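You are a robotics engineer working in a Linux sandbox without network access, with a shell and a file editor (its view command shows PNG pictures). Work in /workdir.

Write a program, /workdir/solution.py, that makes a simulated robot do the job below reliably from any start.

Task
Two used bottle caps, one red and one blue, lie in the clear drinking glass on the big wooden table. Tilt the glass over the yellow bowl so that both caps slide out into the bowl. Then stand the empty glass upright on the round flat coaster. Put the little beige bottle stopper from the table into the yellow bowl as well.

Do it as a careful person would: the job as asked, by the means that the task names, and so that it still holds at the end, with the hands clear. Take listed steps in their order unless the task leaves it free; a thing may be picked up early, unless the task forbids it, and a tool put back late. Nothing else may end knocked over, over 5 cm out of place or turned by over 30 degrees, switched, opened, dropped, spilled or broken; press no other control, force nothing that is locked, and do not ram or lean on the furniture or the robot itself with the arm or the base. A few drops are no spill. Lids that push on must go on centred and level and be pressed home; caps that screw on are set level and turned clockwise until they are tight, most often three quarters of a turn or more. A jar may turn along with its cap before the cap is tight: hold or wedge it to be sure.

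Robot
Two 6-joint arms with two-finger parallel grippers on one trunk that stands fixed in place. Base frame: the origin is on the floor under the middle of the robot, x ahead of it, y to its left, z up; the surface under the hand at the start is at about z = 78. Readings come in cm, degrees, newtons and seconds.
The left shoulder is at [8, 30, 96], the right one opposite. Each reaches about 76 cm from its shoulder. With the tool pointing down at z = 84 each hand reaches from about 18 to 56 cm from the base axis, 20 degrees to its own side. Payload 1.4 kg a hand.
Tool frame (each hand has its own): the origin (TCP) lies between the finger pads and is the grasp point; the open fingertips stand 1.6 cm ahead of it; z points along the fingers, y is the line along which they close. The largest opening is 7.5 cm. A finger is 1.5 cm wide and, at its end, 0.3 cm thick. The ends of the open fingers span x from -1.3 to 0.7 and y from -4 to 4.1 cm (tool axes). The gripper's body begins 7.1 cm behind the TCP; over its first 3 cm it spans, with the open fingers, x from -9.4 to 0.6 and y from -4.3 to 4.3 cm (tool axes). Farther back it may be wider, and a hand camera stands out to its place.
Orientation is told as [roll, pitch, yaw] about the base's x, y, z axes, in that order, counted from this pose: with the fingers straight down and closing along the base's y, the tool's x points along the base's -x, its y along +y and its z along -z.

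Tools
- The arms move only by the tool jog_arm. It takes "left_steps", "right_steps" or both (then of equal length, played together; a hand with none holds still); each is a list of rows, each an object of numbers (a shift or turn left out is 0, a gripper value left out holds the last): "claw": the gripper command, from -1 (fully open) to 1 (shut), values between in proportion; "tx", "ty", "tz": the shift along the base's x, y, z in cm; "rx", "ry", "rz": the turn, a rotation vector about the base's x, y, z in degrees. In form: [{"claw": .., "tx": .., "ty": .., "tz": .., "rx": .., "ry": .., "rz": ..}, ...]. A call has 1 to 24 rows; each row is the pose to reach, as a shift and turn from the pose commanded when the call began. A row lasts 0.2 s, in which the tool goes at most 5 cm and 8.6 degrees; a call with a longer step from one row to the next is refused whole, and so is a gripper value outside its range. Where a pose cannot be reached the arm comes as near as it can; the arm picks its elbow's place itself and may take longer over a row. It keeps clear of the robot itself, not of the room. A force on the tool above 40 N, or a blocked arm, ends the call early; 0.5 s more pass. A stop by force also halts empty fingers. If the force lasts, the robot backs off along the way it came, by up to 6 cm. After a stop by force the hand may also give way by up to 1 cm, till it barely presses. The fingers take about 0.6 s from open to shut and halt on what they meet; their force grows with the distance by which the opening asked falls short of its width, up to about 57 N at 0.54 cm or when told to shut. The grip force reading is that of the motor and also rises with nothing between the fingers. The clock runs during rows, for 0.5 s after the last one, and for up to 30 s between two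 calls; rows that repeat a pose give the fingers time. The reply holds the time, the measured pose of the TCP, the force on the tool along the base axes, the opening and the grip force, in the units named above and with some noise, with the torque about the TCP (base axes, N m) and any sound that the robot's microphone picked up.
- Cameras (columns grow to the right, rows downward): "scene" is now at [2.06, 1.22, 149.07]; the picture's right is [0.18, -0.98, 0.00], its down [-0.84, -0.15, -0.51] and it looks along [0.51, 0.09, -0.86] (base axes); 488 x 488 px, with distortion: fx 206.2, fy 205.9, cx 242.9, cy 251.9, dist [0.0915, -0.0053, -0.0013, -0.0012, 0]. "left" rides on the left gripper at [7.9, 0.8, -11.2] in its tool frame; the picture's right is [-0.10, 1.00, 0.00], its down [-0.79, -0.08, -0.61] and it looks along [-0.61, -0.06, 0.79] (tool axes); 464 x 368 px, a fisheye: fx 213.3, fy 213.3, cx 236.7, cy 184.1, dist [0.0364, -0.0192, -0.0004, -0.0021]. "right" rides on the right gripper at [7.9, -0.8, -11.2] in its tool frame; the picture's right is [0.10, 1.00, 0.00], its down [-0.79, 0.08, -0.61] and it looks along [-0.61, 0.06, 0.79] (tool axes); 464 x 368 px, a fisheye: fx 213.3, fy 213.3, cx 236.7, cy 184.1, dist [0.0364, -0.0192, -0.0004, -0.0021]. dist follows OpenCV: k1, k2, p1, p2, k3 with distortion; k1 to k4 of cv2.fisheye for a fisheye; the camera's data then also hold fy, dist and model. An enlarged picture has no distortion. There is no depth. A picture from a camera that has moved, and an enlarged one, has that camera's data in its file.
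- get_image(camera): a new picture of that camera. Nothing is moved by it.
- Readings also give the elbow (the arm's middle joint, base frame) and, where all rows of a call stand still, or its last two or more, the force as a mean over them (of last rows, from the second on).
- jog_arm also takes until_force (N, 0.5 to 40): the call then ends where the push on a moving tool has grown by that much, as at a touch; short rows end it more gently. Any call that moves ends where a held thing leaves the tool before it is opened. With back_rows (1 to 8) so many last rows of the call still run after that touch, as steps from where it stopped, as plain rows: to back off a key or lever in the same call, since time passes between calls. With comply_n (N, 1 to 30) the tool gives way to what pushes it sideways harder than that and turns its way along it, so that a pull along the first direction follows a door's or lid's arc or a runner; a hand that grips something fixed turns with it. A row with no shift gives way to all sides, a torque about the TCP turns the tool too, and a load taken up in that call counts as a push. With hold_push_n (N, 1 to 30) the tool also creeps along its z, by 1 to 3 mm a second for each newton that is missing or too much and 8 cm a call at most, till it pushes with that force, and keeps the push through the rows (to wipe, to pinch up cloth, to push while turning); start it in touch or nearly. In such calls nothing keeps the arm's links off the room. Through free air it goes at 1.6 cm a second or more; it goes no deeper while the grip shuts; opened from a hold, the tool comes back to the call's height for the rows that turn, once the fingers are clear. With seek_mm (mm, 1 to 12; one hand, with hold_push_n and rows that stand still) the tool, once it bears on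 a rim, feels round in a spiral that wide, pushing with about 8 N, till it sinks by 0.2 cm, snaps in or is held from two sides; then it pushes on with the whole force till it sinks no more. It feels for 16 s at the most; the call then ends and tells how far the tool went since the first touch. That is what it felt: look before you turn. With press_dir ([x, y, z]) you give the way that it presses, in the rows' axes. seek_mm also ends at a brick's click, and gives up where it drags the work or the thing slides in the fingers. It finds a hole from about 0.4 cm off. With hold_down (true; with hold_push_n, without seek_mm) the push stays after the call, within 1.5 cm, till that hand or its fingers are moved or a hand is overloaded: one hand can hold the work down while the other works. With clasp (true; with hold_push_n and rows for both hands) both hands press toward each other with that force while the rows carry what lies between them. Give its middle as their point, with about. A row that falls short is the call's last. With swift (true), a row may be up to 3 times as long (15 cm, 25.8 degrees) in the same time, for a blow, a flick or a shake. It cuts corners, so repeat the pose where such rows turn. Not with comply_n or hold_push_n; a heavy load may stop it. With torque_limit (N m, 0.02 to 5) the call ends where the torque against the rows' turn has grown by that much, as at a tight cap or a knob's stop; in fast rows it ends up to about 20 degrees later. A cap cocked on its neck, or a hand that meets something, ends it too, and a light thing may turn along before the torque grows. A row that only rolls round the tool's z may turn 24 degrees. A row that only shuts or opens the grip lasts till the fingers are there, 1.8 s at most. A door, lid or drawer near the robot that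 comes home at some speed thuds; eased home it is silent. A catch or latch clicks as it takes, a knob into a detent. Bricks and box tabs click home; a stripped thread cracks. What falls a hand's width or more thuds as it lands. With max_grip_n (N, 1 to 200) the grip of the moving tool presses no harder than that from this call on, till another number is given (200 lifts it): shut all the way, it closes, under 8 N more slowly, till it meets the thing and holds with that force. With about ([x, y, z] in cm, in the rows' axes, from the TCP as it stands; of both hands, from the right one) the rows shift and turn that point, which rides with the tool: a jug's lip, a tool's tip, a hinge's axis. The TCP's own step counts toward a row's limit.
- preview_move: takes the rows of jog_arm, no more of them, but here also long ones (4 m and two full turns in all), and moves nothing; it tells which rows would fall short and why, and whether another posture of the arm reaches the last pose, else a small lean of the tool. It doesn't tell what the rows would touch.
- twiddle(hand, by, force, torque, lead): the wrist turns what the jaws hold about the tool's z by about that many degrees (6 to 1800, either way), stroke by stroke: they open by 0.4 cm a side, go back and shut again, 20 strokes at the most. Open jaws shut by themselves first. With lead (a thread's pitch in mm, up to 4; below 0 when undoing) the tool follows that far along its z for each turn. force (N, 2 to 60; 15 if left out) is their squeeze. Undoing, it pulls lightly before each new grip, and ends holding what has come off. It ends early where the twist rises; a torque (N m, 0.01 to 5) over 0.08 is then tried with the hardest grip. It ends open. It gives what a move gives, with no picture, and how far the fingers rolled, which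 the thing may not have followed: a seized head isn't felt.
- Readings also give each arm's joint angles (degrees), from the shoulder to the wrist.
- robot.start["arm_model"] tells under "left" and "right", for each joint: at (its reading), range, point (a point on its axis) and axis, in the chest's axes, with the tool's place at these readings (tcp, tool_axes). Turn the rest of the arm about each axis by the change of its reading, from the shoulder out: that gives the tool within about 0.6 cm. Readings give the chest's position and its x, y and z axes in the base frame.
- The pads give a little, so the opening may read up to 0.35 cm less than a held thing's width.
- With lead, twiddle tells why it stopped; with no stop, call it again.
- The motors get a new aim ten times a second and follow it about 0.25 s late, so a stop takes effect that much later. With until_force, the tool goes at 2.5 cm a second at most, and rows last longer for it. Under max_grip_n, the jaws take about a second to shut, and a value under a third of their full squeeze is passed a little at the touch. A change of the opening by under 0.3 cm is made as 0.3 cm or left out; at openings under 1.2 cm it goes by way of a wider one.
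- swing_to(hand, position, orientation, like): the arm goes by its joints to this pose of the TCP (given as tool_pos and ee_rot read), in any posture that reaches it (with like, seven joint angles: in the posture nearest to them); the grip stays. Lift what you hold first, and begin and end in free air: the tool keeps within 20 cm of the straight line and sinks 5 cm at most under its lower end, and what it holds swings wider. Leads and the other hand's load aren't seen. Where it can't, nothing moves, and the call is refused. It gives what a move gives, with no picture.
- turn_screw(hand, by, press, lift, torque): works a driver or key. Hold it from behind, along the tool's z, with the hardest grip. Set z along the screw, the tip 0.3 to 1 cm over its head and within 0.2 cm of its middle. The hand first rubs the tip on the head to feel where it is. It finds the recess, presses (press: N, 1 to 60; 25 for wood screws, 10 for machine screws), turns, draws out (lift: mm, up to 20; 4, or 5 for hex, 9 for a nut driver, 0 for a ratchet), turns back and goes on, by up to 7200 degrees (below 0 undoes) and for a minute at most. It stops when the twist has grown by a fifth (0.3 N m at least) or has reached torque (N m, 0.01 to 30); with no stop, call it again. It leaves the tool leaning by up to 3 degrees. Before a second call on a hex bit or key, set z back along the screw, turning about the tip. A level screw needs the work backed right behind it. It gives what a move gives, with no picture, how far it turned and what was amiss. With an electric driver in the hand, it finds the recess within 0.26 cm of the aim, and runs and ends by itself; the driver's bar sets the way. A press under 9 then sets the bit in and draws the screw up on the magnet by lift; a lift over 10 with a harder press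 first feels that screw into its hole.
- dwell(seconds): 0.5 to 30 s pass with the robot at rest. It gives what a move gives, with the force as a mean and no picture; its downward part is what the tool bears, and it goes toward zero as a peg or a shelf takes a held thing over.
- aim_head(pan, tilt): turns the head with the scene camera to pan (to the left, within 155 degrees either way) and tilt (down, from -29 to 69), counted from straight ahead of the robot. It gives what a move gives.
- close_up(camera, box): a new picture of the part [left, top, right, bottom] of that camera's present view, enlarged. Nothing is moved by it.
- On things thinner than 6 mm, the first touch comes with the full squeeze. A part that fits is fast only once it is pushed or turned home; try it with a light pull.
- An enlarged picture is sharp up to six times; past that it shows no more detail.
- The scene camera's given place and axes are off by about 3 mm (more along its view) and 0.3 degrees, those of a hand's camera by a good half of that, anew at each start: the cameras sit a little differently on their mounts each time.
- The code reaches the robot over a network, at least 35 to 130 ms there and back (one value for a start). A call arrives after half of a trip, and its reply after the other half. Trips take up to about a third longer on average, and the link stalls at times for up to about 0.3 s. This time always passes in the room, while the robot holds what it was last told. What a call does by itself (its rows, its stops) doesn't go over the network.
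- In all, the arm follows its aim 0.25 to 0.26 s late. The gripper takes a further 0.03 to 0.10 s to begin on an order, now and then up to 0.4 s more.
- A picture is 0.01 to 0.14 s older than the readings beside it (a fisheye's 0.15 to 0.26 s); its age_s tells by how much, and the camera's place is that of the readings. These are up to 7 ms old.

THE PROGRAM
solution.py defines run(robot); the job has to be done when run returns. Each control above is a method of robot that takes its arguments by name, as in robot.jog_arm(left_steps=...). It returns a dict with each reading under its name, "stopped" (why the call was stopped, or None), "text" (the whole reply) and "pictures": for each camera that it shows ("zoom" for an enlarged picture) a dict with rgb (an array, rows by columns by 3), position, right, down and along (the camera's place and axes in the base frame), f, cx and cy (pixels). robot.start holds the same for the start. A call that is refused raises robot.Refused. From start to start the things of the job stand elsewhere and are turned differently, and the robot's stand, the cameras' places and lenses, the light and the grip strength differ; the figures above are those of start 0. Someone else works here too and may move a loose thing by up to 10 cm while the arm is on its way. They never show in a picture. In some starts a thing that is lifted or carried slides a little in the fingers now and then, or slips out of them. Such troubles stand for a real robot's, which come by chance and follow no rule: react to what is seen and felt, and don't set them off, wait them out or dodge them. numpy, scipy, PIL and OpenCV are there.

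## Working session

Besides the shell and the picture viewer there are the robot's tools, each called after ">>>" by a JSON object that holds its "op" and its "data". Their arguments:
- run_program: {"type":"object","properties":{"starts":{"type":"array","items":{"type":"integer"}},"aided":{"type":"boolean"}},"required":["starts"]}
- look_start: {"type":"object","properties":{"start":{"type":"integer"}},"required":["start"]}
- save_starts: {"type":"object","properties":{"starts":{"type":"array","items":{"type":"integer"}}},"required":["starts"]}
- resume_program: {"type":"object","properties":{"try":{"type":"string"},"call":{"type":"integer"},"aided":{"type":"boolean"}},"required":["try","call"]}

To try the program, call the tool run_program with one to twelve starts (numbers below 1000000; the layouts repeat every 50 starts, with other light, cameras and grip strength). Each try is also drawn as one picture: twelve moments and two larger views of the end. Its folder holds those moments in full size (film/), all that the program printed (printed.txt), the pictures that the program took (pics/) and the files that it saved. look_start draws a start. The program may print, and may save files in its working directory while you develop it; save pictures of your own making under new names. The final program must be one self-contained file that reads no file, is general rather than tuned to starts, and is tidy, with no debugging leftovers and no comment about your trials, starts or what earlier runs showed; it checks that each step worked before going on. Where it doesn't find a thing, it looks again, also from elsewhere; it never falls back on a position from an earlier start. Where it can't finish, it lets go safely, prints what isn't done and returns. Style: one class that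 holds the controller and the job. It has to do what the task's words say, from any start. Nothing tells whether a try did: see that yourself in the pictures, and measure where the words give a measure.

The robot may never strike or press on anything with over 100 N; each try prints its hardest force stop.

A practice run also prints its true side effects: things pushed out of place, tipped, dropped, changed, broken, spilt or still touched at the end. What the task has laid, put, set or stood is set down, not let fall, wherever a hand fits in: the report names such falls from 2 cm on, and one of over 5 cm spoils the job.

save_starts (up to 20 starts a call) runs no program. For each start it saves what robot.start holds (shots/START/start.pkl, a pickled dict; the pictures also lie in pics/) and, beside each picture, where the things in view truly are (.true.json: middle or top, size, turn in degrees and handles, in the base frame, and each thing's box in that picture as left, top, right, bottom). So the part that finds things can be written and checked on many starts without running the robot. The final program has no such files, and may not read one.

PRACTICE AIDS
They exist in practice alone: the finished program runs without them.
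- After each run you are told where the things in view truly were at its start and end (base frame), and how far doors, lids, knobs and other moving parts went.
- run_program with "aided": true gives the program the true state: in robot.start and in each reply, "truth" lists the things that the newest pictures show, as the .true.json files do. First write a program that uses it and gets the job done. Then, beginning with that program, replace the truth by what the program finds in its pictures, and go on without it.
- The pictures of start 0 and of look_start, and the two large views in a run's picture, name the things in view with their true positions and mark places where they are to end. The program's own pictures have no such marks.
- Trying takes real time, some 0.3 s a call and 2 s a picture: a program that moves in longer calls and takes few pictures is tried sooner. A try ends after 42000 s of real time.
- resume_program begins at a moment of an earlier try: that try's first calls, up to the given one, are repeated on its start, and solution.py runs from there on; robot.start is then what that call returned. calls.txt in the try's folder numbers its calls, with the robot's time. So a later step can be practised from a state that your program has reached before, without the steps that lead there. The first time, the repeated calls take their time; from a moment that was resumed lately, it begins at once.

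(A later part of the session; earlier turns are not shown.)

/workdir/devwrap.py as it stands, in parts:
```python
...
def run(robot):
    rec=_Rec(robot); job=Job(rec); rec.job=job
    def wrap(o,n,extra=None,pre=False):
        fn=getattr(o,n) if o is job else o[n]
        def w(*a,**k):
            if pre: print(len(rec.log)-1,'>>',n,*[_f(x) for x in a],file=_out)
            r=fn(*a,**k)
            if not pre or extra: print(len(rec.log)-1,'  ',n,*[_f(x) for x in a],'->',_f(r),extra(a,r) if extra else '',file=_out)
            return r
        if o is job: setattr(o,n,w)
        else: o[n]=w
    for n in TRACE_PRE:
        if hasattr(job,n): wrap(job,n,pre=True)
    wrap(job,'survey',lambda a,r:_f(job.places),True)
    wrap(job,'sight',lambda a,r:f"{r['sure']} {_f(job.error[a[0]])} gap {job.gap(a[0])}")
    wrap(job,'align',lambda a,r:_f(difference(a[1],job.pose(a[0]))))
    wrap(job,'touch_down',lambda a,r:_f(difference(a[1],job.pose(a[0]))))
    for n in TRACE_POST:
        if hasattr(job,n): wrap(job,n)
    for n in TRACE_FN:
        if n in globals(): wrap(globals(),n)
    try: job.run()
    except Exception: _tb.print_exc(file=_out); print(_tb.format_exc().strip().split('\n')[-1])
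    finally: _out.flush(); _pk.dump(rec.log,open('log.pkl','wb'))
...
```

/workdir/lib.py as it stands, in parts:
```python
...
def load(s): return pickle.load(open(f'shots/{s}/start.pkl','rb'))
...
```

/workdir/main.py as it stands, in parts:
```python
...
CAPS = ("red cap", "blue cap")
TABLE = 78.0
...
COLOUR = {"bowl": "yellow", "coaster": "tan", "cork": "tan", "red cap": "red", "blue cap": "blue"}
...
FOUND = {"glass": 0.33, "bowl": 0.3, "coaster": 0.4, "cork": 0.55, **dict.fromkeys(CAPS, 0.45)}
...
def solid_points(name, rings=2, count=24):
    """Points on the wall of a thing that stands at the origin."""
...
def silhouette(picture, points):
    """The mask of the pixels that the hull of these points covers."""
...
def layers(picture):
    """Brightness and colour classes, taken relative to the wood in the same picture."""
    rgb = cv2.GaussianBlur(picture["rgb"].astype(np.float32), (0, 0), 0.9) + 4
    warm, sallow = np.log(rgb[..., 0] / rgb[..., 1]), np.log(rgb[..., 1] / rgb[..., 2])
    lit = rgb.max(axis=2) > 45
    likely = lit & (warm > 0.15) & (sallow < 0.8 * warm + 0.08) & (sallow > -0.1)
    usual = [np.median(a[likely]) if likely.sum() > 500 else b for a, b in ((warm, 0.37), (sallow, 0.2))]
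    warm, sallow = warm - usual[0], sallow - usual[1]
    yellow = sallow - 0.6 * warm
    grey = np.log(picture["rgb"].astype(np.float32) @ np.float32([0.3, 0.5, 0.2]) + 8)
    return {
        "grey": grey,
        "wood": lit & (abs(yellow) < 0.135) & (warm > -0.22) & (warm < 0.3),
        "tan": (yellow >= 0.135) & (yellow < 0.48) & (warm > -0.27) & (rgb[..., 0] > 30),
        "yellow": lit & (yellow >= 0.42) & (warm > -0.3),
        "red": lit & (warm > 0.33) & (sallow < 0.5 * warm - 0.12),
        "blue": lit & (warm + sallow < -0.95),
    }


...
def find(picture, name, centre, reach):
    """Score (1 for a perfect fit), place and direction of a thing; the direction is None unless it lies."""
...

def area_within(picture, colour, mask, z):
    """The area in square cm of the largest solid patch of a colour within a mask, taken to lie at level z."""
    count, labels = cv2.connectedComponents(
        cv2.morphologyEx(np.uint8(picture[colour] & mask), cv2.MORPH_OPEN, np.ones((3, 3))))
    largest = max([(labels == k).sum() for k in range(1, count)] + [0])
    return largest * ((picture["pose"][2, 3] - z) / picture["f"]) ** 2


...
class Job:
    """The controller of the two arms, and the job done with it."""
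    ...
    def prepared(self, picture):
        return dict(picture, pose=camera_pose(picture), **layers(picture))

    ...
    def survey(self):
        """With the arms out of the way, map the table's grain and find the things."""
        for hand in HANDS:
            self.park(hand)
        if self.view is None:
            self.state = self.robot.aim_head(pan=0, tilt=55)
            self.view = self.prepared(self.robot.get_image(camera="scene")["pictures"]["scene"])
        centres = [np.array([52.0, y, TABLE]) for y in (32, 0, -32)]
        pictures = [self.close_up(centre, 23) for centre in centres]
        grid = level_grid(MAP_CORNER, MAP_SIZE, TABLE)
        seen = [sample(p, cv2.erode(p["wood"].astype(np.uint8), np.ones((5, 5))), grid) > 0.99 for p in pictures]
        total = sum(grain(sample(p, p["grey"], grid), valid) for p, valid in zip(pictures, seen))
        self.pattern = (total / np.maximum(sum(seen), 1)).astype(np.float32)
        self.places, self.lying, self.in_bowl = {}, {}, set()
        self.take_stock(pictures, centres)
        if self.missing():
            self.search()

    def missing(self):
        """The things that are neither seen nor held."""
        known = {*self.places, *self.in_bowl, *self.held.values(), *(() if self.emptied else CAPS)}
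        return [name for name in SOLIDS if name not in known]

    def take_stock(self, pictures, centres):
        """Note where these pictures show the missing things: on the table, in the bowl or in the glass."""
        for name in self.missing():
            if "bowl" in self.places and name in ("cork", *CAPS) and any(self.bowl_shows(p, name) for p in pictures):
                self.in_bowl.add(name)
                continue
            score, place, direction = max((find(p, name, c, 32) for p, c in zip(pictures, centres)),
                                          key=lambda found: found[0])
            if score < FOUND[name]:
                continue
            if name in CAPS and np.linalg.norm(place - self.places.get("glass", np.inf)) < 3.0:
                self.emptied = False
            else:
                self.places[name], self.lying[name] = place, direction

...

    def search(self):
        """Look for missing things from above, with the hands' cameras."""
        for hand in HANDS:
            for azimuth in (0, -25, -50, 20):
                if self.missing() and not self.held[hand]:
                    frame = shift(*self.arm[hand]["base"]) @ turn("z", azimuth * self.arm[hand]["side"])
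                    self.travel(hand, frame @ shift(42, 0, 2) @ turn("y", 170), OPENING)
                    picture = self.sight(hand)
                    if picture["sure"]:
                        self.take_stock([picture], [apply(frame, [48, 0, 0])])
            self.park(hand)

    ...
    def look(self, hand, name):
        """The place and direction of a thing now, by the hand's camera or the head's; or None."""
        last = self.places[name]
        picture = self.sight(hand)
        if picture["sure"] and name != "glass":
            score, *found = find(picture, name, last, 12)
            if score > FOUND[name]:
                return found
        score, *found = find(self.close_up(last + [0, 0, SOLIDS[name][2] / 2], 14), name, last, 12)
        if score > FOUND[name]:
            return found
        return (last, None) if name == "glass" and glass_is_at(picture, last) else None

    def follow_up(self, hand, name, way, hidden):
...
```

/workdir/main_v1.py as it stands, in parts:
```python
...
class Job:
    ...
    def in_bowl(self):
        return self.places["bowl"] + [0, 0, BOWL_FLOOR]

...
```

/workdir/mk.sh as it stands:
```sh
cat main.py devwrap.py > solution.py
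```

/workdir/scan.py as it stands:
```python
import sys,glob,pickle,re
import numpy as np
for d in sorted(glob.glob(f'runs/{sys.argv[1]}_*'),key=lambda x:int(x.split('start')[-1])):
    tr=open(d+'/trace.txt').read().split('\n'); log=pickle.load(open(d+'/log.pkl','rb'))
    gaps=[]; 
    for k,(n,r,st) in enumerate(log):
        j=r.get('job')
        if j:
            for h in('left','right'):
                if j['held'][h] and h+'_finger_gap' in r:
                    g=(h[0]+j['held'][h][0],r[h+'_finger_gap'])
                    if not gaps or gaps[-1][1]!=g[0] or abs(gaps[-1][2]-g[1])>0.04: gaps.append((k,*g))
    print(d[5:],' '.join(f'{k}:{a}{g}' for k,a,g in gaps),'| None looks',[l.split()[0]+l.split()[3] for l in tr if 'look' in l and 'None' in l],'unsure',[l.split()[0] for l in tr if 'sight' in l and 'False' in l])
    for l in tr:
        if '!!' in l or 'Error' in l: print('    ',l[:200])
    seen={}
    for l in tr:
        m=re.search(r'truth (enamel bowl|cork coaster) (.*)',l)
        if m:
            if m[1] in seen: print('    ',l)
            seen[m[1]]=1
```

View /workdir/v/m1.png

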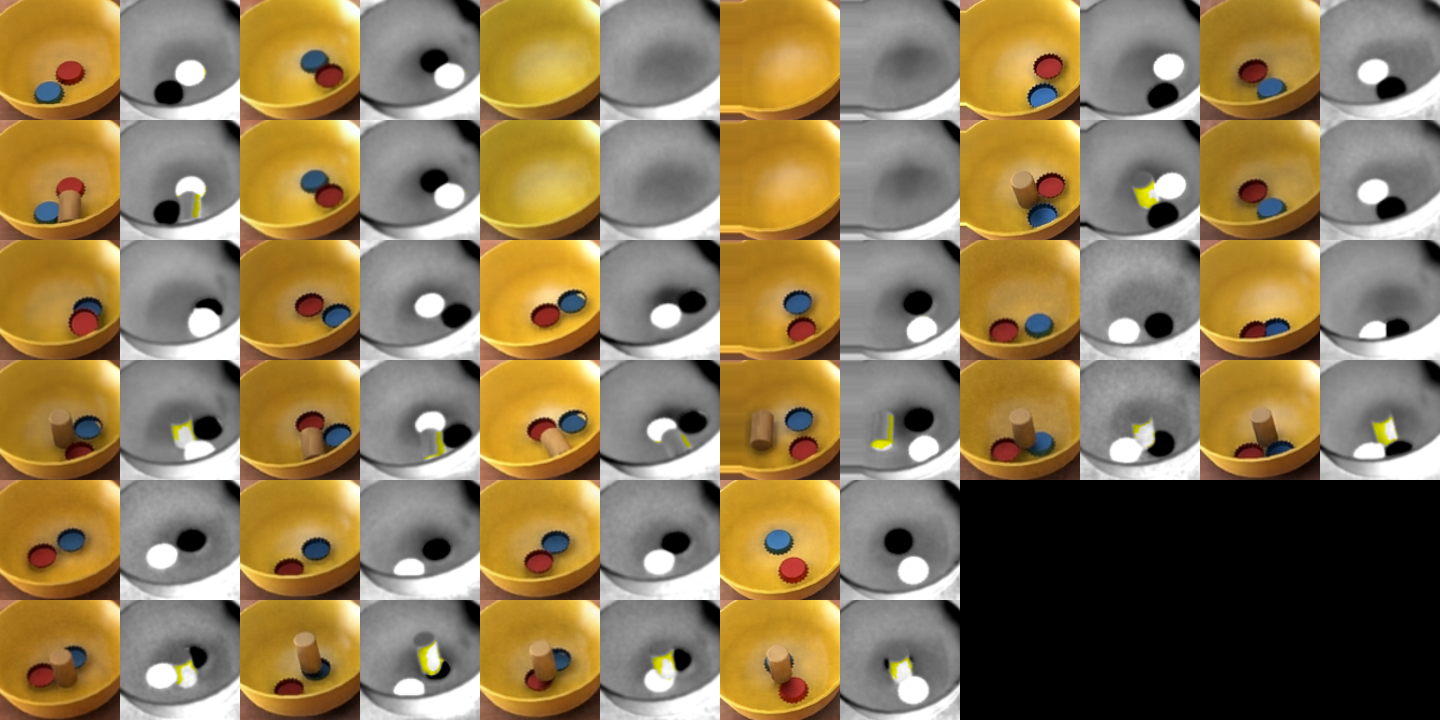

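```bash
cd /workdir && cat > t27.py <<'E'
import sys,pickle,types,glob,time
from main import *
np.set_printoptions(linewidth=220,suppress=True,precision=2)
D=[]
for d in sorted(sum([glob.glob(f'runs/{a}_*') for a in sys.argv[1:]],[])):
    log=pickle.load(open(d+'/log.pkl','rb')); J=Job(types.SimpleNamespace(start=log[0][1])); tr=open(d+'/trace.txt').read().split('\n'); tag=d.split('start')[-1]
    ends=[int(l.split()[0]) for l in tr if ' survey ->' in l]; out=[]; ims=[]
    for e in ends:
        if log[e][0]!='close_up': continue
        pics=[J.prepared(log[k][1]['pictures']['zoom']) for k in range(e-2,e+1)]; cs=[np.array([52.,y,78]) for y in(32,0,-32)]
        b=max([find(p,'bowl',c,32) for p,c in zip(pics,cs)],key=lambda f:f[0])[1]
        foot, top = np.split(solid_points("bowl"), 2); ar=[]
        for p in pics[:2]:
            m=silhouette(p,b+top*[0.9,0.9,1])&silhouette(p,b+np.vstack([foot,foot+[0,0,3]])*[1.1,1.1,1])
            if m.sum()<100: continue
            rgb = cv2.GaussianBlur(p["rgb"].astype(np.float32), (0, 0), 0.9) + 4
            warm=np.log(rgb[...,0]/rgb[...,1]); sal=np.log(rgb[...,1]/rgb[...,2])
            ar.append((p,m,warm-np.median(warm[m&p['yellow']]),sal-np.median(sal[m&p['yellow']])))
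        has=e==ends[-1] and d[5:] not in('009_start11','008_start1','008_start2','008_start3')
        D.append((has,tag,ar))
for k in (0,0.04,0.08,0.12):
  for t in (0.04,0.06,0.08,0.1):
   for dil in (5,7):
    r={0:[],1:[]}
    for has,tag,ar in D:
        a=0
        for p,m,v,s in ar:
            p['x']=(v-k*s>t)&~(cv2.dilate(np.uint8(p['red']|p['blue']),np.ones((dil,dil)))>0); a=max(a,area_within(p,'x',m,TABLE))
        r[has].append(a)
    print(k,t,dil,np.sort(r[0])[-3:],np.sort(r[1])[:4])
E
python t27.py 009 008
```

```text
0 0.04 5 [4.94 5.45 7.  ] [0.23 1.11 1.18 2.41]
0 0.04 7 [4.94 5.45 7.  ] [0.23 1.03 1.18 2.41]
0 0.06 5 [0.3  0.58 0.62] [0.   0.38 0.77 1.69]
0 0.06 7 [0.3  0.58 0.62] [0.   0.19 0.71 1.69]
0 0.08 5 [0.   0.18 0.28] [0.   0.18 0.53 1.36]
0 0.08 7 [0.   0.   0.08] [0.   0.12 0.47 1.36]
0 0.1 5 [0.   0.18 0.28] [0.   0.   0.08 1.19]
0 0.1 7 [0.   0.   0.08] [0.   0.   0.   1.19]
0.04 0.04 5 [1.31 1.47 2.41] [0.66 1.24 1.27 2.76]
0.04 0.04 7 [1.31 1.47 2.41] [0.55 0.96 1.18 2.46]
0.04 0.06 5 [0.   0.18 0.29] [0.29 0.91 0.96 2.46]
0.04 0.06 7 [0.   0.   0.13] [0.29 0.78 0.83 2.34]
0.04 0.08 5 [0.   0.18 0.28] [0.   0.44 0.69 1.64]
0.04 0.08 7 [0.   0.   0.08] [0.   0.19 0.62 1.64]
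0.04 0.1 5 [0.   0.18 0.28] [0.   0.18 0.2  1.26]
0.04 0.1 7 [0.   0.   0.08] [0.   0.12 0.2  1.26]
0.08 0.04 5 [0.3  0.41 0.47] [1.47 1.81 2.86 2.87]
0.08 0.04 7 [0.27 0.41 0.47] [1.37 1.44 2.54 2.56]
0.08 0.06 5 [0.   0.18 0.29] [0.99 1.14 1.44 2.69]
0.08 0.06 7 [0.   0.   0.13] [0.89 1.05 1.17 2.4 ]
0.08 0.08 5 [0.   0.18 0.28] [0.35 0.84 1.02 2.51]
0.08 0.08 7 [0.   0.   0.08] [0.35 0.77 0.85 2.26]
0.08 0.1 5 [0.   0.18 0.28] [0.   0.6  0.72 1.68]
0.08 0.1 7 [0.   0.   0.08] [0.   0.52 0.55 1.68]
0.12 0.04 5 [0.1  0.18 0.3 ] [2.97 3.   3.22 3.23]
0.12 0.04 7 [0.   0.   0.15] [2.66 2.67 2.86 2.88]
0.12 0.06 5 [0.   0.18 0.28] [1.37 2.76 2.78 2.97]
0.12 0.06 7 [0.  0.  0.1] [1.26 2.48 2.49 2.64]
0.12 0.08 5 [0.   0.18 0.28] [0.99 1.5  1.57 2.57]
0.12 0.08 7 [0.   0.   0.08] [0.91 1.17 1.37 2.33]
0.12 0.1 5 [0.   0.18 0.28] [0.62 0.72 1.14 2.44]
0.12 0.1 7 [0.   0.   0.08] [0.58 0.63 0.96 2.16]
```

```bash
cd /workdir && cp main.py main_v3.py && cat > edit3.py <<'E'
s=open('main.py').read()
def rep(a,b):
    global s
    assert s.count(a)==1,(s.count(a),a)
    s=s.replace(a,b)
rep('''        "grey": grey,
''','''        "grey": grey,
        "ruddy": warm - 0.12 * sallow,
''')
rep('''def area_within(picture, colour, mask, z):
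    """The area in square cm of the largest solid patch of a colour within a mask, taken to lie at level z."""
    count, labels = cv2.connectedComponents(
        cv2.morphologyEx(np.uint8(picture[colour] & mask), cv2.MORPH_OPEN, np.ones((3, 3))))
    largest = max([(labels == k).sum() for k in range(1, count)] + [0])
    return largest * ((picture["pose"][2, 3] - z) / picture["f"]) ** 2
''','''def patch_area(picture, mask):
    """The area in square cm of a mask's largest solid patch, taken to lie on the table."""
    count, labels = cv2.connectedComponents(cv2.morphologyEx(np.uint8(mask), cv2.MORPH_OPEN, np.ones((3, 3))))
    largest = max([(labels == k).sum() for k in range(1, count)] + [0])
    return largest * ((picture["pose"][2, 3] - TABLE) / picture["f"]) ** 2


def bowl_holds(picture, place, name):
    """Whether the cork or a cap shows within the rim of the bowl at place and over its floor."""
    foot, top = np.split(solid_points("bowl"), 2)
    inside = silhouette(picture, place + top * [0.9, 0.9, 1])
    inside &= silhouette(picture, place + np.vstack([foot, foot + [0, 0, 3]]) * [1.1, 1.1, 1])
    enamel = inside & picture["yellow"]
    if enamel.sum() < 100:
        return False
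    if name in CAPS:
        return patch_area(picture, inside & picture[COLOUR[name]]) > 0.3
    inside &= cv2.dilate(np.uint8(picture["red"] | picture["blue"]), np.ones((7, 7))) == 0
    return patch_area(picture, inside & (picture["ruddy"] > np.median(picture["ruddy"][enamel]) + 0.05)) > 0.9


def glass_holds(picture, place, cap):
    """Whether a cap shows at the bottom of the glass that stands at place."""
    bottom = silhouette(picture, place + solid_points("glass", 4)[:48])
    return patch_area(picture, bottom & picture[COLOUR[cap]]) > 0.5
''')
rep('''        self.places, self.lying, self.in_bowl = {}, {}, set()
''','''        self.places, self.lying = {}, {}
''')
a=s.index('        for name in self.missing():\n            if "bowl" in self.places'); b=s.index('    def search(self)')
s=s[:a]+'''        def within(vessel, holds, name):
            return vessel in self.places and any(holds(p, self.places[vessel], name) for p in pictures)

        for name in self.missing():
            score, place, direction = max((find(p, name, c, 32) for p, c in zip(pictures, centres)),
                                          key=lambda found: found[0])
            loose = name in ("cork", *CAPS)
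            enclosed = loose and any(np.linalg.norm(place - self.places.get(vessel, np.inf)) < radius
                                     for vessel, radius in (("bowl", 6.5), ("glass", 3.3)))
            if score > FOUND[name] and not enclosed:
                self.places[name], self.lying[name] = place, direction
            elif loose and within("bowl", bowl_holds, name):
                self.in_bowl.add(name)
            elif name in CAPS and within("glass", glass_holds, name):
                self.emptied = False

'''+s[b:]
rep('''            score, *found = find(picture, name, last, 12)
            if score > FOUND[name]:
                return found
        score, *found = find(self.close_up''','''            score, *found = find(picture, name, last, 12)
            if name == "bowl" and score < 0.5:
                # Behind the fingers and the glass it can be recognised, but not measured.
                if score > 0.1 and np.linalg.norm(found[0] - last) < 2.0:
                    return last, None
            elif score > FOUND[name]:
                return found
        score, *found = find(self.close_up''')
open('main.py','w').write(s)
E
python edit3.py && cat > t29.py <<'E'
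import sys,pickle,types,glob,time
from main import *
import main
np.set_printoptions(linewidth=220,suppress=True,precision=2)
for d in sorted(sum([glob.glob(f'runs/{a}_*') for a in sys.argv[1:]],[])):
    log=pickle.load(open(d+'/log.pkl','rb')); J=Job(types.SimpleNamespace(start=log[0][1])); tr=open(d+'/trace.txt').read().split('\n'); tag=d.split('start')[-1]
    ends=[int(l.split()[0]) for l in tr if ' survey ->' in l]; out=[]
    for e in ends:
        if log[e][0]!='close_up': continue
        pics=[J.prepared(log[k][1]['pictures']['zoom']) for k in range(e-2,e+1)]; cs=[np.array([52.,y,78]) for y in(32,0,-32)]
        J.places={}; J.in_bowl=set(); J.emptied=True; t=time.time(); J.take_stock(pics,cs)
        ga=[max(patch_area(p,silhouette(p,J.places['glass']+solid_points('glass',4)[:48])&p[c]) for p in pics) for c in('red','blue')] if 'glass' in J.places else None
        out.append(f"{''.join(n[0:2] for n in J.places)}|{''.join(sorted(n[0] for n in J.in_bowl))}|{int(J.emptied)} {np.array(ga)}")
    print(tag,out,round(time.time()-t,1))
E
python t29.py 009 008
```

```text
0 ['glbococo||0 [0.81 3.61]', 'glbococo|br|1 [0. 0.]', 'glbococo|br|1 [0. 0.]', 'glboco|bcr|1 [0. 0.]'] 1.6
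1 ['glbococo||0 [0.08 2.87]', 'bococo|br|1 None'] 1.7
2 ['glbococo||0 [0.1  3.16]'] 1.5
3 ['glbococo||0 [0.29 2.97]', 'glbococo||0 [0.39 2.96]', 'glbococo||0 [0.42 2.95]', 'glbococo||0 [0.39 2.94]', 'glbococo||0 [0.41 2.97]', 'glbococo||0 [0.49 2.94]', 'glbococo||0 [0.46 2.98]', 'glbococo||0 [0.44 2.94]', 'glbococo||0 [0.46 2.97]'] 1.4
10 ['glbococo||0 [0.14 2.99]', 'glbococo|br|1 [0. 0.]', 'glboco|bcr|1 [0. 0.]'] 1.6
11 ['glbococo||0 [0.15 3.22]', 'glbococo|br|1 [0. 0.]', 'glbococo|br|1 [0. 0.]'] 1.7
12 ['glbococo||0 [0.22 2.71]', 'glbococo|br|1 [0. 0.]', 'glboco|bcr|1 [0. 0.]'] 1.5
13 ['glbococo||0 [0.73 3.5 ]', 'glbococo|br|1 [0. 0.]', 'glbococo|br|1 [0. 0.]', 'glboco|bcr|1 [0. 0.]'] 1.5
14 ['glbococo||0 [0.61 2.69]', 'glbococo|br|1 [0. 0.]', 'glbococo|br|1 [0. 0.]', 'glboco|bcr|1 [0. 0.]'] 1.7
3 ['glbococo||0 [0.54 2.97]', 'glbococo|br|1 [0. 0.]', 'glboco|bcr|1 [0. 0.]'] 1.5
4 ['glbococo||0 [0.34 2.9 ]', 'glbococo|br|1 [0. 0.]', 'glbococo|br|1 [0. 0.]', 'glboco|bcr|1 [0. 0.]'] 1.6
5 ['glbococo||0 [0.32 3.06]', 'glbococo|br|1 [0. 0.]', 'glbococo|br|1 [0. 0.]', 'glboco|cr|1 [0. 0.]'] 1.5
6 ['glbococo||0 [0.08 3.11]', 'glbococo|br|1 [0. 0.]', 'glboco|bcr|1 [0. 0.]'] 1.7
7 ['glbococo||0 [0.83 2.32]', 'glbococo|br|1 [0. 0.]', 'glbococo|br|1 [0. 0.]', 'glboco|cr|1 [0. 0.]'] 1.8
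8 ['glbococo||0 [0.36 3.33]', 'glbococo|br|1 [0. 0.]', 'glbococo|br|1 [0. 0.]', 'glboco|bcr|1 [0. 0.]'] 1.4
9 ['glbococo||0 [0.18 2.68]', 'glbococo|br|1 [0. 0.]', 'glbococo|br|1 [0. 0.]', 'glboco|cr|1 [0. 0.]'] 1.6
```

```bash
cd /workdir && sed -i "s/^TRACE_PRE=.*/TRACE_PRE=['take','put','pour','set_aside','let_go','approach','search','free_hands']/; s/^TRACE_POST=.*/TRACE_POST=['plan_pour','caps_in_glass','look','plan_into_bowl','glass_on_coaster']/; s/^TRACE_FN=.*/TRACE_FN=['glass_is_at']/" devwrap.py && sed -i "s/lambda a,r:_f(job.places),True)/lambda a,r:_f(job.places)+str(job.in_bowl)+str({k:v for k,v in job.lying.items() if v is not None}),True)/" devwrap.py && sh mk.sh && python -c "import solution"
```

```text
(no output)
```

>>> {"op": "run_program", "data": {"starts": [15,16,17,18,19,20,21,22,23,24,25,26], "aided": true}}

```text
start 15: the program ran to its end; ended at 196 s after 132 calls; force stops 0; side effects: none; picture: runs/010_start15/film.png
truly, at the start (base frame, cm): ribbed glass middle [56.0, -5.0, 82.7], turned 90.0 degrees; enamel bowl middle [64.2, 28.9, 81.1], turned -133.0 degrees; cork coaster middle [68.2, -20.6, 78.3], turned 173.0 degrees; cork middle [48.1, -9.8, 79.9], turned -45.0 degrees
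truly, at the end (base frame, cm): ribbed glass middle [68.5, -20.5, 83.3], turned 97.0 degrees; enamel bowl middle [64.2, 28.9, 81.1], turned -133.0 degrees; used crown cap middle [64.5, 29.2, 78.7], turned -118.0 degrees; used crown cap middle [65.0, 26.5, 78.7], turned -64.0 degrees; cork coaster middle [68.2, -20.6, 78.3], turned 173.0 degrees; cork middle [64.0, 28.8, 80.9], turned -3.0 degrees
The glass stands empty on the coaster, and the cork is in the bowl.

start 16: the program ran to its end; ended at 185 s after 127 calls; force stops 0; side effects: none; picture: runs/010_start16/film.png
truly, at the start (base frame, cm): ribbed glass middle [46.0, -5.0, 82.7], turned 90.0 degrees; enamel bowl middle [61.1, 8.0, 81.1], turned -145.0 degrees; cork coaster middle [58.2, -19.4, 78.3], turned -158.0 degrees; cork middle [43.3, 2.0, 79.9], turned -119.0 degrees
truly, at the end (base frame, cm): ribbed glass middle [58.6, -19.5, 83.3], turned 138.0 degrees; enamel bowl middle [61.1, 8.0, 81.1], turned -145.0 degrees; used crown cap middle [58.4, 8.1, 79.1], turned -48.0 degrees; used crown cap middle [60.7, 6.5, 78.7], turned 172.0 degrees; cork coaster middle [58.2, -19.4, 78.3], turned -158.0 degrees; cork middle [62.9, 9.1, 79.5], turned -40.0 degrees
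The glass stands empty on the coaster, and the cork is in the bowl.

start 17: the program ran to its end; ended at 452 s after 331 calls; force stops 0; side effects: none; picture: runs/010_start17/film.png
truly, at the start (base frame, cm): ribbed glass middle [56.0, 5.0, 82.7], turned 90.0 degrees; enamel bowl middle [65.6, 35.6, 81.1], turned 106.0 degrees; cork coaster middle [67.6, -10.1, 78.3], turned 140.0 degrees; cork middle [46.3, 19.8, 79.9], turned 169.0 degrees
truly, at the end (base frame, cm): ribbed glass middle [68.1, -10.2, 83.3], turned 67.0 degrees; enamel bowl middle [65.6, 35.6, 81.1], turned 106.0 degrees; used crown cap middle [66.4, 38.0, 78.7], turned -59.0 degrees; used crown cap middle [67.9, 34.5, 78.7], turned 3.0 degrees; cork coaster middle [67.6, -10.1, 78.3], turned 140.0 degrees; cork middle [63.9, 36.3, 79.5], turned -105.0 degrees
Mishap: the cork doesn't stay where it was seen
Mishap: the cork doesn't stay where it was seen
Mishap: the cork doesn't stay where it was seen
Mishap: the cork doesn't stay where it was seen
Mishap: the cork doesn't stay where it was seen
The glass stands empty on the coaster, and the cork is in the bowl.

start 18: the program ran to its end; ended at 130 s after 86 calls; force stops 0; side effects: none; picture: runs/010_start18/film.png
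truly, at the start (base frame, cm): ribbed glass middle [46.0, 5.0, 82.7], turned 90.0 degrees; enamel bowl middle [60.7, 18.7, 81.1], turned 20.0 degrees; cork coaster middle [54.4, -14.1, 78.3], turned -113.0 degrees; cork middle [38.3, 12.9, 79.9], turned 30.0 degrees; bread cloth middle [76.1, -46.9, 86.2], its own corners [[102.3, -56.4, 78.1], [83.9, -22.1, 78.1], [51.1, -36.7, 78.1], [68.3, -71.3, 78.1]], 56% lying open; bread basket middle [76.0, -47.0, 82.6], turned 90.0 degrees
truly, at the end (base frame, cm): ribbed glass middle [54.4, -14.2, 83.3], turned 50.0 degrees; enamel bowl middle [60.7, 18.7, 81.1], turned 20.0 degrees; used crown cap middle [61.0, 19.1, 78.7], turned 104.0 degrees; used crown cap middle [58.8, 20.8, 79.0], turned -89.0 degrees; cork coaster middle [54.4, -14.1, 78.3], turned -113.0 degrees; cork middle [60.6, 18.8, 80.9], turned 47.0 degrees
The glass stands empty on the coaster, and the cork is in the bowl.

start 19: the program ran to its end; ended at 142 s after 95 calls; force stops 0; side effects: none; picture: runs/010_start19/film.png
truly, at the start (base frame, cm): ribbed glass middle [51.0, 5.0, 82.7], turned 90.0 degrees; enamel bowl middle [59.5, 37.7, 81.1], turned -153.0 degrees; cork coaster middle [57.9, -10.0, 78.3], turned -37.0 degrees; cork middle [43.8, 26.6, 79.9], turned 0.0 degrees; bread cloth middle [81.1, -46.9, 86.2], its own corners [[107.3, -56.4, 78.1], [88.9, -22.1, 78.1], [56.1, -36.7, 78.1], [73.3, -71.3, 78.1]], 56% lying open; bread basket middle [81.0, -47.0, 82.6], turned 90.0 degrees
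truly, at the end (base frame, cm): ribbed glass middle [58.3, -10.8, 83.3], turned 75.0 degrees; enamel bowl middle [59.5, 37.7, 81.1], turned -153.0 degrees; used crown cap middle [58.2, 35.9, 78.7], turned 167.0 degrees; used crown cap middle [61.6, 36.3, 78.7], turned -46.0 degrees; cork coaster middle [57.9, -10.0, 78.3], turned -37.0 degrees; cork middle [58.2, 38.5, 79.5], turned 84.0 degrees
The glass stands empty on the coaster, and the cork is in the bowl.

start 20: the program ran to its end; ended at 215 s after 160 calls; force stops 0; side effects: none; picture: runs/010_start20/film.png
truly, at the start (base frame, cm): ribbed glass middle [56.0, -5.0, 82.7], turned 90.0 degrees; enamel bowl middle [67.7, 27.0, 81.1], turned 9.0 degrees; cork coaster middle [52.2, -35.0, 78.3], turned -8.0 degrees; cork middle [48.3, 14.6, 79.9], turned 82.0 degrees
truly, at the end (base frame, cm): ribbed glass middle [52.5, -35.2, 83.3], turned 42.0 degrees; enamel bowl middle [67.7, 27.0, 81.1], turned 9.0 degrees; used crown cap middle [67.8, 24.6, 78.7], turned -58.0 degrees; cork coaster middle [52.2, -35.0, 78.3], turned -8.0 degrees; cork middle [69.5, 27.5, 79.5], turned 95.0 degrees
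The glass stands empty on the coaster, and the cork is in the bowl.

start 21: the program ran to its end; ended at 240 s after 141 calls; force stops 0; side effects: none; picture: runs/010_start21/film.png
truly, at the start (base frame, cm): ribbed glass middle [56.0, 0.0, 82.7], turned 90.0 degrees; enamel bowl middle [67.8, 24.5, 81.1], turned 10.0 degrees; cork coaster middle [55.5, -15.7, 78.3], turned 171.0 degrees; cork middle [48.6, 15.2, 79.9], turned -64.0 degrees
truly, at the end (base frame, cm): ribbed glass middle [55.8, -15.7, 83.3], turned 78.0 degrees; enamel bowl middle [67.8, 24.5, 81.1], turned 10.0 degrees; used crown cap middle [65.4, 25.7, 78.7], turned 4.0 degrees; cork coaster middle [55.5, -15.7, 78.3], turned 171.0 degrees; cork middle [68.3, 24.5, 80.3], turned -50.0 degrees
Mishap: a pose is out of the right arm's reach
Mishap: a pose is out of the right arm's reach
Mishap: a pose is out of the right arm's reach
Mishap: a pose is out of the right arm's reach
The glass stands empty on the coaster, and the cork is in the bowl.

start 22: the program ran to its end; ended at 129 s after 88 calls; force stops 0; side effects: none; picture: runs/010_start22/film.png
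truly, at the start (base frame, cm): ribbed glass middle [51.0, 0.0, 82.7], turned 90.0 degrees; enamel bowl middle [43.1, 23.5, 81.1], turned 150.0 degrees; cork coaster middle [60.5, -13.0, 78.3], turned 78.0 degrees; cork middle [47.5, 6.3, 79.9], turned 150.0 degrees
truly, at the end (base frame, cm): ribbed glass middle [60.7, -13.0, 83.3], turned 92.0 degrees; enamel bowl middle [43.1, 23.5, 81.1], turned 150.0 degrees; used crown cap middle [44.9, 25.5, 78.7], turned 96.0 degrees; used crown cap middle [41.9, 26.0, 78.7], turned -16.0 degrees; cork coaster middle [60.5, -13.0, 78.3], turned 77.0 degrees; cork middle [43.0, 23.6, 80.3], turned 170.0 degrees
The glass stands empty on the coaster, and the cork is in the bowl.

start 23: the program ran to its end; ended at 131 s after 85 calls; force stops 0; side effects: none; picture: runs/010_start23/film.png
truly, at the start (base frame, cm): ribbed glass middle [46.0, 5.0, 82.7], turned 90.0 degrees; enamel bowl middle [57.6, 29.6, 81.1], turned -50.0 degrees; cork coaster middle [41.8, -11.0, 78.3], turned -20.0 degrees; cork middle [37.9, 10.2, 79.9], turned -123.0 degrees; bread cloth middle [76.1, -46.9, 86.2], its own corners [[102.3, -56.4, 78.1], [83.9, -22.1, 78.1], [51.1, -36.7, 78.1], [68.3, -71.3, 78.1]], 56% lying open; bread basket middle [76.0, -47.0, 82.6], turned 90.0 degrees
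truly, at the end (base frame, cm): ribbed glass middle [42.1, -10.9, 83.3], turned 73.0 degrees; enamel bowl middle [57.6, 29.6, 81.1], turned -50.0 degrees; used crown cap middle [56.4, 27.7, 78.7], turned -76.0 degrees; used crown cap middle [58.2, 30.1, 78.7], turned 175.0 degrees; cork coaster middle [41.8, -11.0, 78.3], turned -20.0 degrees; cork middle [57.4, 29.5, 80.9], turned -91.0 degrees
The glass stands empty on the coaster, and the cork is in the bowl.

start 24: the program ran to its end; ended at 242 s after 142 calls; force stops 0; side effects: none; picture: runs/010_start24/film.png
truly, at the start (base frame, cm): ribbed glass middle [46.0, 0.0, 82.7], turned 90.0 degrees; enamel bowl middle [42.5, 24.3, 81.1], turned -101.0 degrees; cork coaster middle [37.9, -18.5, 78.3], turned 2.0 degrees; cork middle [41.5, 13.2, 79.9], turned 5.0 degrees; bread cloth middle [76.1, -51.9, 86.2], its own corners [[102.3, -61.4, 78.1], [83.9, -27.1, 78.1], [51.1, -41.7, 78.1], [68.3, -76.3, 78.1]], 56% lying open; bread basket middle [76.0, -52.0, 82.6], turned 90.0 degrees
truly, at the end (base frame, cm): ribbed glass middle [37.7, -19.0, 83.3], turned 58.0 degrees; enamel bowl middle [42.5, 24.3, 81.1], turned -101.0 degrees; used crown cap middle [42.9, 22.0, 78.7], turned 158.0 degrees; used crown cap middle [44.3, 26.1, 78.7], turned 124.0 degrees; cork coaster middle [37.9, -18.5, 78.3], turned 2.0 degrees; cork middle [42.1, 24.6, 80.3], turned -22.0 degrees
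The glass stands empty on the coaster, and the cork is in the bowl.

start 25: the program ran to its end; ended at 182 s after 130 calls; force stops 0; side effects: none; picture: runs/010_start25/film.png
truly, at the start (base frame, cm): ribbed glass middle [46.0, -5.0, 82.7], turned 90.0 degrees; enamel bowl middle [46.6, 16.4, 81.1], turned -107.0 degrees; cork coaster middle [56.2, -23.3, 78.3], turned -143.0 degrees; cork middle [37.6, -1.7, 79.9], turned 6.0 degrees
truly, at the end (base frame, cm): ribbed glass middle [56.7, -23.4, 83.3], turned 107.0 degrees; enamel bowl middle [46.6, 16.4, 81.1], turned -107.0 degrees; used crown cap middle [47.4, 17.8, 78.7], turned 143.0 degrees; used crown cap middle [44.8, 15.1, 78.7], turned -162.0 degrees; cork coaster middle [56.2, -23.3, 78.3], turned -143.0 degrees; cork middle [46.7, 16.3, 80.9], turned 33.0 degrees
The glass stands empty on the coaster, and the cork is in the bowl.

start 26: the program ran to its end; ended at 132 s after 87 calls; force stops 0; side effects: none; picture: runs/010_start26/film.png
truly, at the start (base frame, cm): ribbed glass middle [51.0, 0.0, 82.7], turned 90.0 degrees; enamel bowl middle [61.2, 20.8, 81.1], turned 2.0 degrees; cork coaster middle [47.3, -24.3, 78.3], turned -49.0 degrees; cork middle [42.7, -3.8, 79.9], turned 153.0 degrees
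truly, at the end (base frame, cm): ribbed glass middle [47.5, -24.7, 83.3], turned 102.0 degrees; enamel bowl middle [61.2, 20.8, 81.1], turned 2.0 degrees; used crown cap middle [58.8, 21.3, 78.7], turned -104.0 degrees; used crown cap middle [61.4, 22.9, 78.7], turned 110.0 degrees; cork coaster middle [47.3, -24.3, 78.3], turned -49.0 degrees; cork middle [61.5, 19.2, 79.5], turned -175.0 degrees
The glass stands empty on the coaster, and the cork is in the bowl.
```

```bash
cd /workdir && python scan.py 010; grep -n "" runs/010_start17/trace.txt | sed -n '/take cork/,$p' | cut -c1-220 | head -50
```

```text
010_start15 24:lg6.29 76:rg6.37 114:lc2.08 | None looks ['11glass', '14glass', '17glass', '28bowl', '30bowl', '64glass', '67glass', '70glass', '78coaster', '80coaster', '105cork', '107cork', '109cork', '116bowl', '118bowl'] unsure []
010_start16 22:lg5.99 72:rg6.17 108:lc2.1 | None looks ['11glass', '14glass', '17glass', '25bowl', '27bowl', '59glass', '62glass', '65glass', '74coaster', '76coaster', '99cork', '101cork', '103cork', '110bowl', '112bowl'] unsure []
     29 !! jog_arm None ['heard: thud']
010_start17 23:lg5.93 45:lg5.89 75:rg6.24 76:rg6.01 314:lc2.11 | None looks ['11glass', '14glass', '17glass', '26bowl', '28bowl', '63glass', '66glass', '69glass', '77coaster', '79coaster', '100cork', '102cork', '107cork', '109cork', '111cork', '116cork', '118cork', '120cork', '125cork', '127cork', '129cork', '134cork', '141cork', '143cork', '148cork', '150cork', '152cork', '157cork', '159cork', '161cork', '166cork', '168cork', '170cork', '175cork', '182cork', '184cork', '189cork', '191cork', '193cork', '198cork', '200cork', '202cork', '207cork', '209cork', '211cork', '216cork', '223cork', '225cork', '230cork', '232cork', '234cork', '239cork', '241cork', '243cork',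 '248cork', '250cork', '252cork', '257cork', '264cork', '266cork', '271cork', '273cork', '275cork', '280cork', '282cork', '284cork', '289cork', '291cork', '293cork', '298cork', '305cork', '307cork', '309cork', '316bowl', '318bowl'] unsure []
010_start18 22:lg6.22 68:lc2.11 | None looks ['11glass', '14glass', '17glass', '25bowl', '27bowl', '36coaster', '38coaster', '59cork', '61cork', '63cork', '70bowl', '72bowl'] unsure []
010_start19 24:lg5.87 34:lg5.83 78:lc2.11 | None looks ['10glass', '13glass', '16glass', '27bowl', '29bowl', '38coaster', '40coaster', '62cork', '64cork', '67cork', '69cork', '71cork', '73cork', '80bowl', '82bowl'] unsure []
     31 !! jog_arm None ['heard: thud, thud']
010_start20 24:lg6.16 75:rg6.32 136:lc2.11 | None looks ['11glass', '14glass', '17glass', '27bowl', '29bowl', '57glass', '60glass', '64glass', '67glass', '70glass', '77coaster', '79coaster', '99cork', '101cork', '106cork', '108cork', '110cork', '115cork', '117cork', '119cork', '124cork', '126cork', '128cork', '130cork', '138bowl', '140bowl'] unsure []
     31 !! jog_arm None ['heard: thud, thud']
010_start21 23:lg6.03 123:lc2.08 | None looks ['11glass', '14glass', '17glass', '26bowl', '28bowl', '37coaster', '39coaster', '114cork', '116cork', '118cork', '125bowl', '127bowl'] unsure []
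     30 !! jog_arm None ['heard: thud, thud']
010_start22 22:lg6.35 69:lc2.12 | None looks ['11glass', '14glass', '17glass', '25bowl', '27bowl', '36coaster', '38coaster', '60cork', '62cork', '64cork', '71bowl', '73bowl'] unsure []
010_start23 21:lg6.01 67:lc2.11 | None looks ['10glass', '13glass', '16glass', '24bowl', '26bowl', '35coaster', '37coaster', '58cork', '60cork', '62cork', '69bowl', '71bowl'] unsure []
010_start24 22:lg6.19 119:rc2.11 | None looks ['11glass', '14glass', '17glass', '25bowl', '27bowl', '37coaster', '39coaster', '79cork', '82cork', '85cork', '108cork', '110cork', '112cork', '114cork', '121bowl', '124bowl'] unsure []
     29 !! jog_arm None ['heard: thud']
010_start25 22:lg5.84 78:rg6.19 112:lc2.1 | None looks ['11glass', '14glass', '17glass', '25bowl', '27bowl', '63glass', '66glass', '69glass', '80coaster', '82coaster', '103cork', '105cork', '107cork', '114bowl', '116bowl'] unsure []
010_start26 22:lg5.98 24:lg5.88 69:lc2.08 | None looks ['11glass', '14glass', '17glass', '25bowl', '27bowl', '36coaster', '38coaster', '60cork', '62cork', '64cork', '71bowl', '73bowl'] unsure []
84:98 >> take cork bowl
85:98 >> approach left cork cork fn (above,before,close) 5.20
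86:100    sight left -> pic True [0.08, 0.49, 0.01, -0.07, -0.79, 3.35] gap 5.15
87:100    look left cork -> ([46.74, 20.12, 78.0],None) 
88:102    sight left -> pic True [0.03, 0.29, -0.03, 0.18, -0.67, 3.09] gap 5.15
89:102    look left cork -> ([46.66, 20.13, 78.0],None) 
90:104    sight left -> pic True [0.07, 0.3, 0.08, 0.13, -0.62, 3.11] gap 5.15
91:104    look left cork -> ([47.68, 19.81, 78.0],165) 
92:107    sight left -> pic True [0.05, 0.33, -0.04, 0.18, -0.6, 3.09] gap 5.15
93:107    look left cork -> ([46.68, 20.13, 78.0],None) 
94:109    sight left -> pic True [0.04, 0.34, -0.07, 0.17, -0.66, 3.07] gap 5.15
95:109    look left cork -> ([46.73, 20.12, 78.0],None) 
96:111    sight left -> pic True [0.05, 0.32, -0.03, 0.14, -0.63, 3.09] gap 5.15
97:111    look left cork -> ([46.7, 20.12, 78.0],None) 
98:113    sight left -> pic True [0.07, 0.33, -0.0, 0.14, -0.62, 3.11] gap 5.15
99:113    look left cork -> ([47.67, 19.82, 78.0],165) 
100:116    sight left -> pic True [0.07, 0.46, -0.07, 0.2, -0.58, 3.32] gap 5.15
101:116    look left cork -> ([46.67, 20.14, 78.0],None) 
102:118    sight left -> pic True [0.11, 0.52, -0.05, 0.15, -0.64, 3.36] gap 5.15
103:118    look left cork -> ([46.72, 20.12, 78.0],None) 
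104:120    sight left -> pic True [0.11, 0.47, -0.01, 0.07, -0.65, 3.32] gap 5.15
105:120    look left cork -> ([46.69, 20.12, 78.0],None) 
106:122    sight left -> pic True [0.08, 0.34, -0.01, 0.1, -0.61, 3.14] gap 5.15
107:122    look left cork -> ([47.67, 19.83, 78.0],165) 
108:125    sight left -> pic True [0.03, 0.32, -0.07, 0.13, -0.58, 3.1] gap 5.15
109:125    look left cork -> ([46.74, 20.1, 78.0],None) 
110:127    sight left -> pic True [0.06, 0.33, -0.06, 0.1, -0.64, 3.1] gap 5.15
111:127    look left cork -> ([46.71, 20.12, 78.0],None) 
112:129    sight left -> pic True [0.03, 0.29, -0.03, 0.17, -0.66, 3.08] gap 5.15
113:129    look left cork -> ([46.71, 20.11, 78.0],None) 
114:131    sight left -> pic True [0.08, 0.28, -0.0, 0.14, -0.62, 3.1] gap 5.15
115:131    look left cork -> ([47.65, 19.82, 78.0],165) 
116:134    sight left -> pic True [0.09, 0.53, -0.07, 0.2, -0.61, 3.32] gap 5.15
117:134    look left cork -> ([46.67, 20.14, 78.0],None) 
118:134 >> free_hands
119:135 >> survey
120:139    survey -> None {glass:[69.0, -10.03, 78.0],bowl:[66.04, 35.83, 78.0],coaster:[67.97, -9.86, 78.0],cork:[46.67, 20.08, 78.0]}{'blue cap', 'red cap'}{}
121:139    glass_on_coaster -> True 
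122:139 >> take cork bowl
123:139 >> approach left cork cork fn (above,before,close) 5.20
124:141    sight left -> pic True [0.1, 0.52, -0.03, 0.13, -0.67, 3.42] gap 5.15
125:141    look left cork -> ([46.75, 20.12, 78.0],None) 
126:143    sight left -> pic True [0.1, 0.46, -0.03, 0.11, -0.64, 3.34] gap 5.15
127:143    look left cork -> ([46.68, 20.11, 78.0],None) 
128:145    sight left -> pic True [0.12, 0.48, 0.01, 0.05, -0.61, 3.33] gap 5.15
129:145    look left cork -> ([47.68, 19.82, 78.0],165) 
130:148    sight left -> pic True [0.09, 0.51, -0.06, 0.13, -0.59, 3.32] gap 5.15
131:148    look left cork -> ([46.74, 20.1, 78.0],None) 
132:150    sight left -> pic True [0.11, 0.48, -0.06, 0.18, -0.65, 3.31] gap 5.15
133:150    look left cork -> ([46.73, 20.12, 78.0],None) 
```

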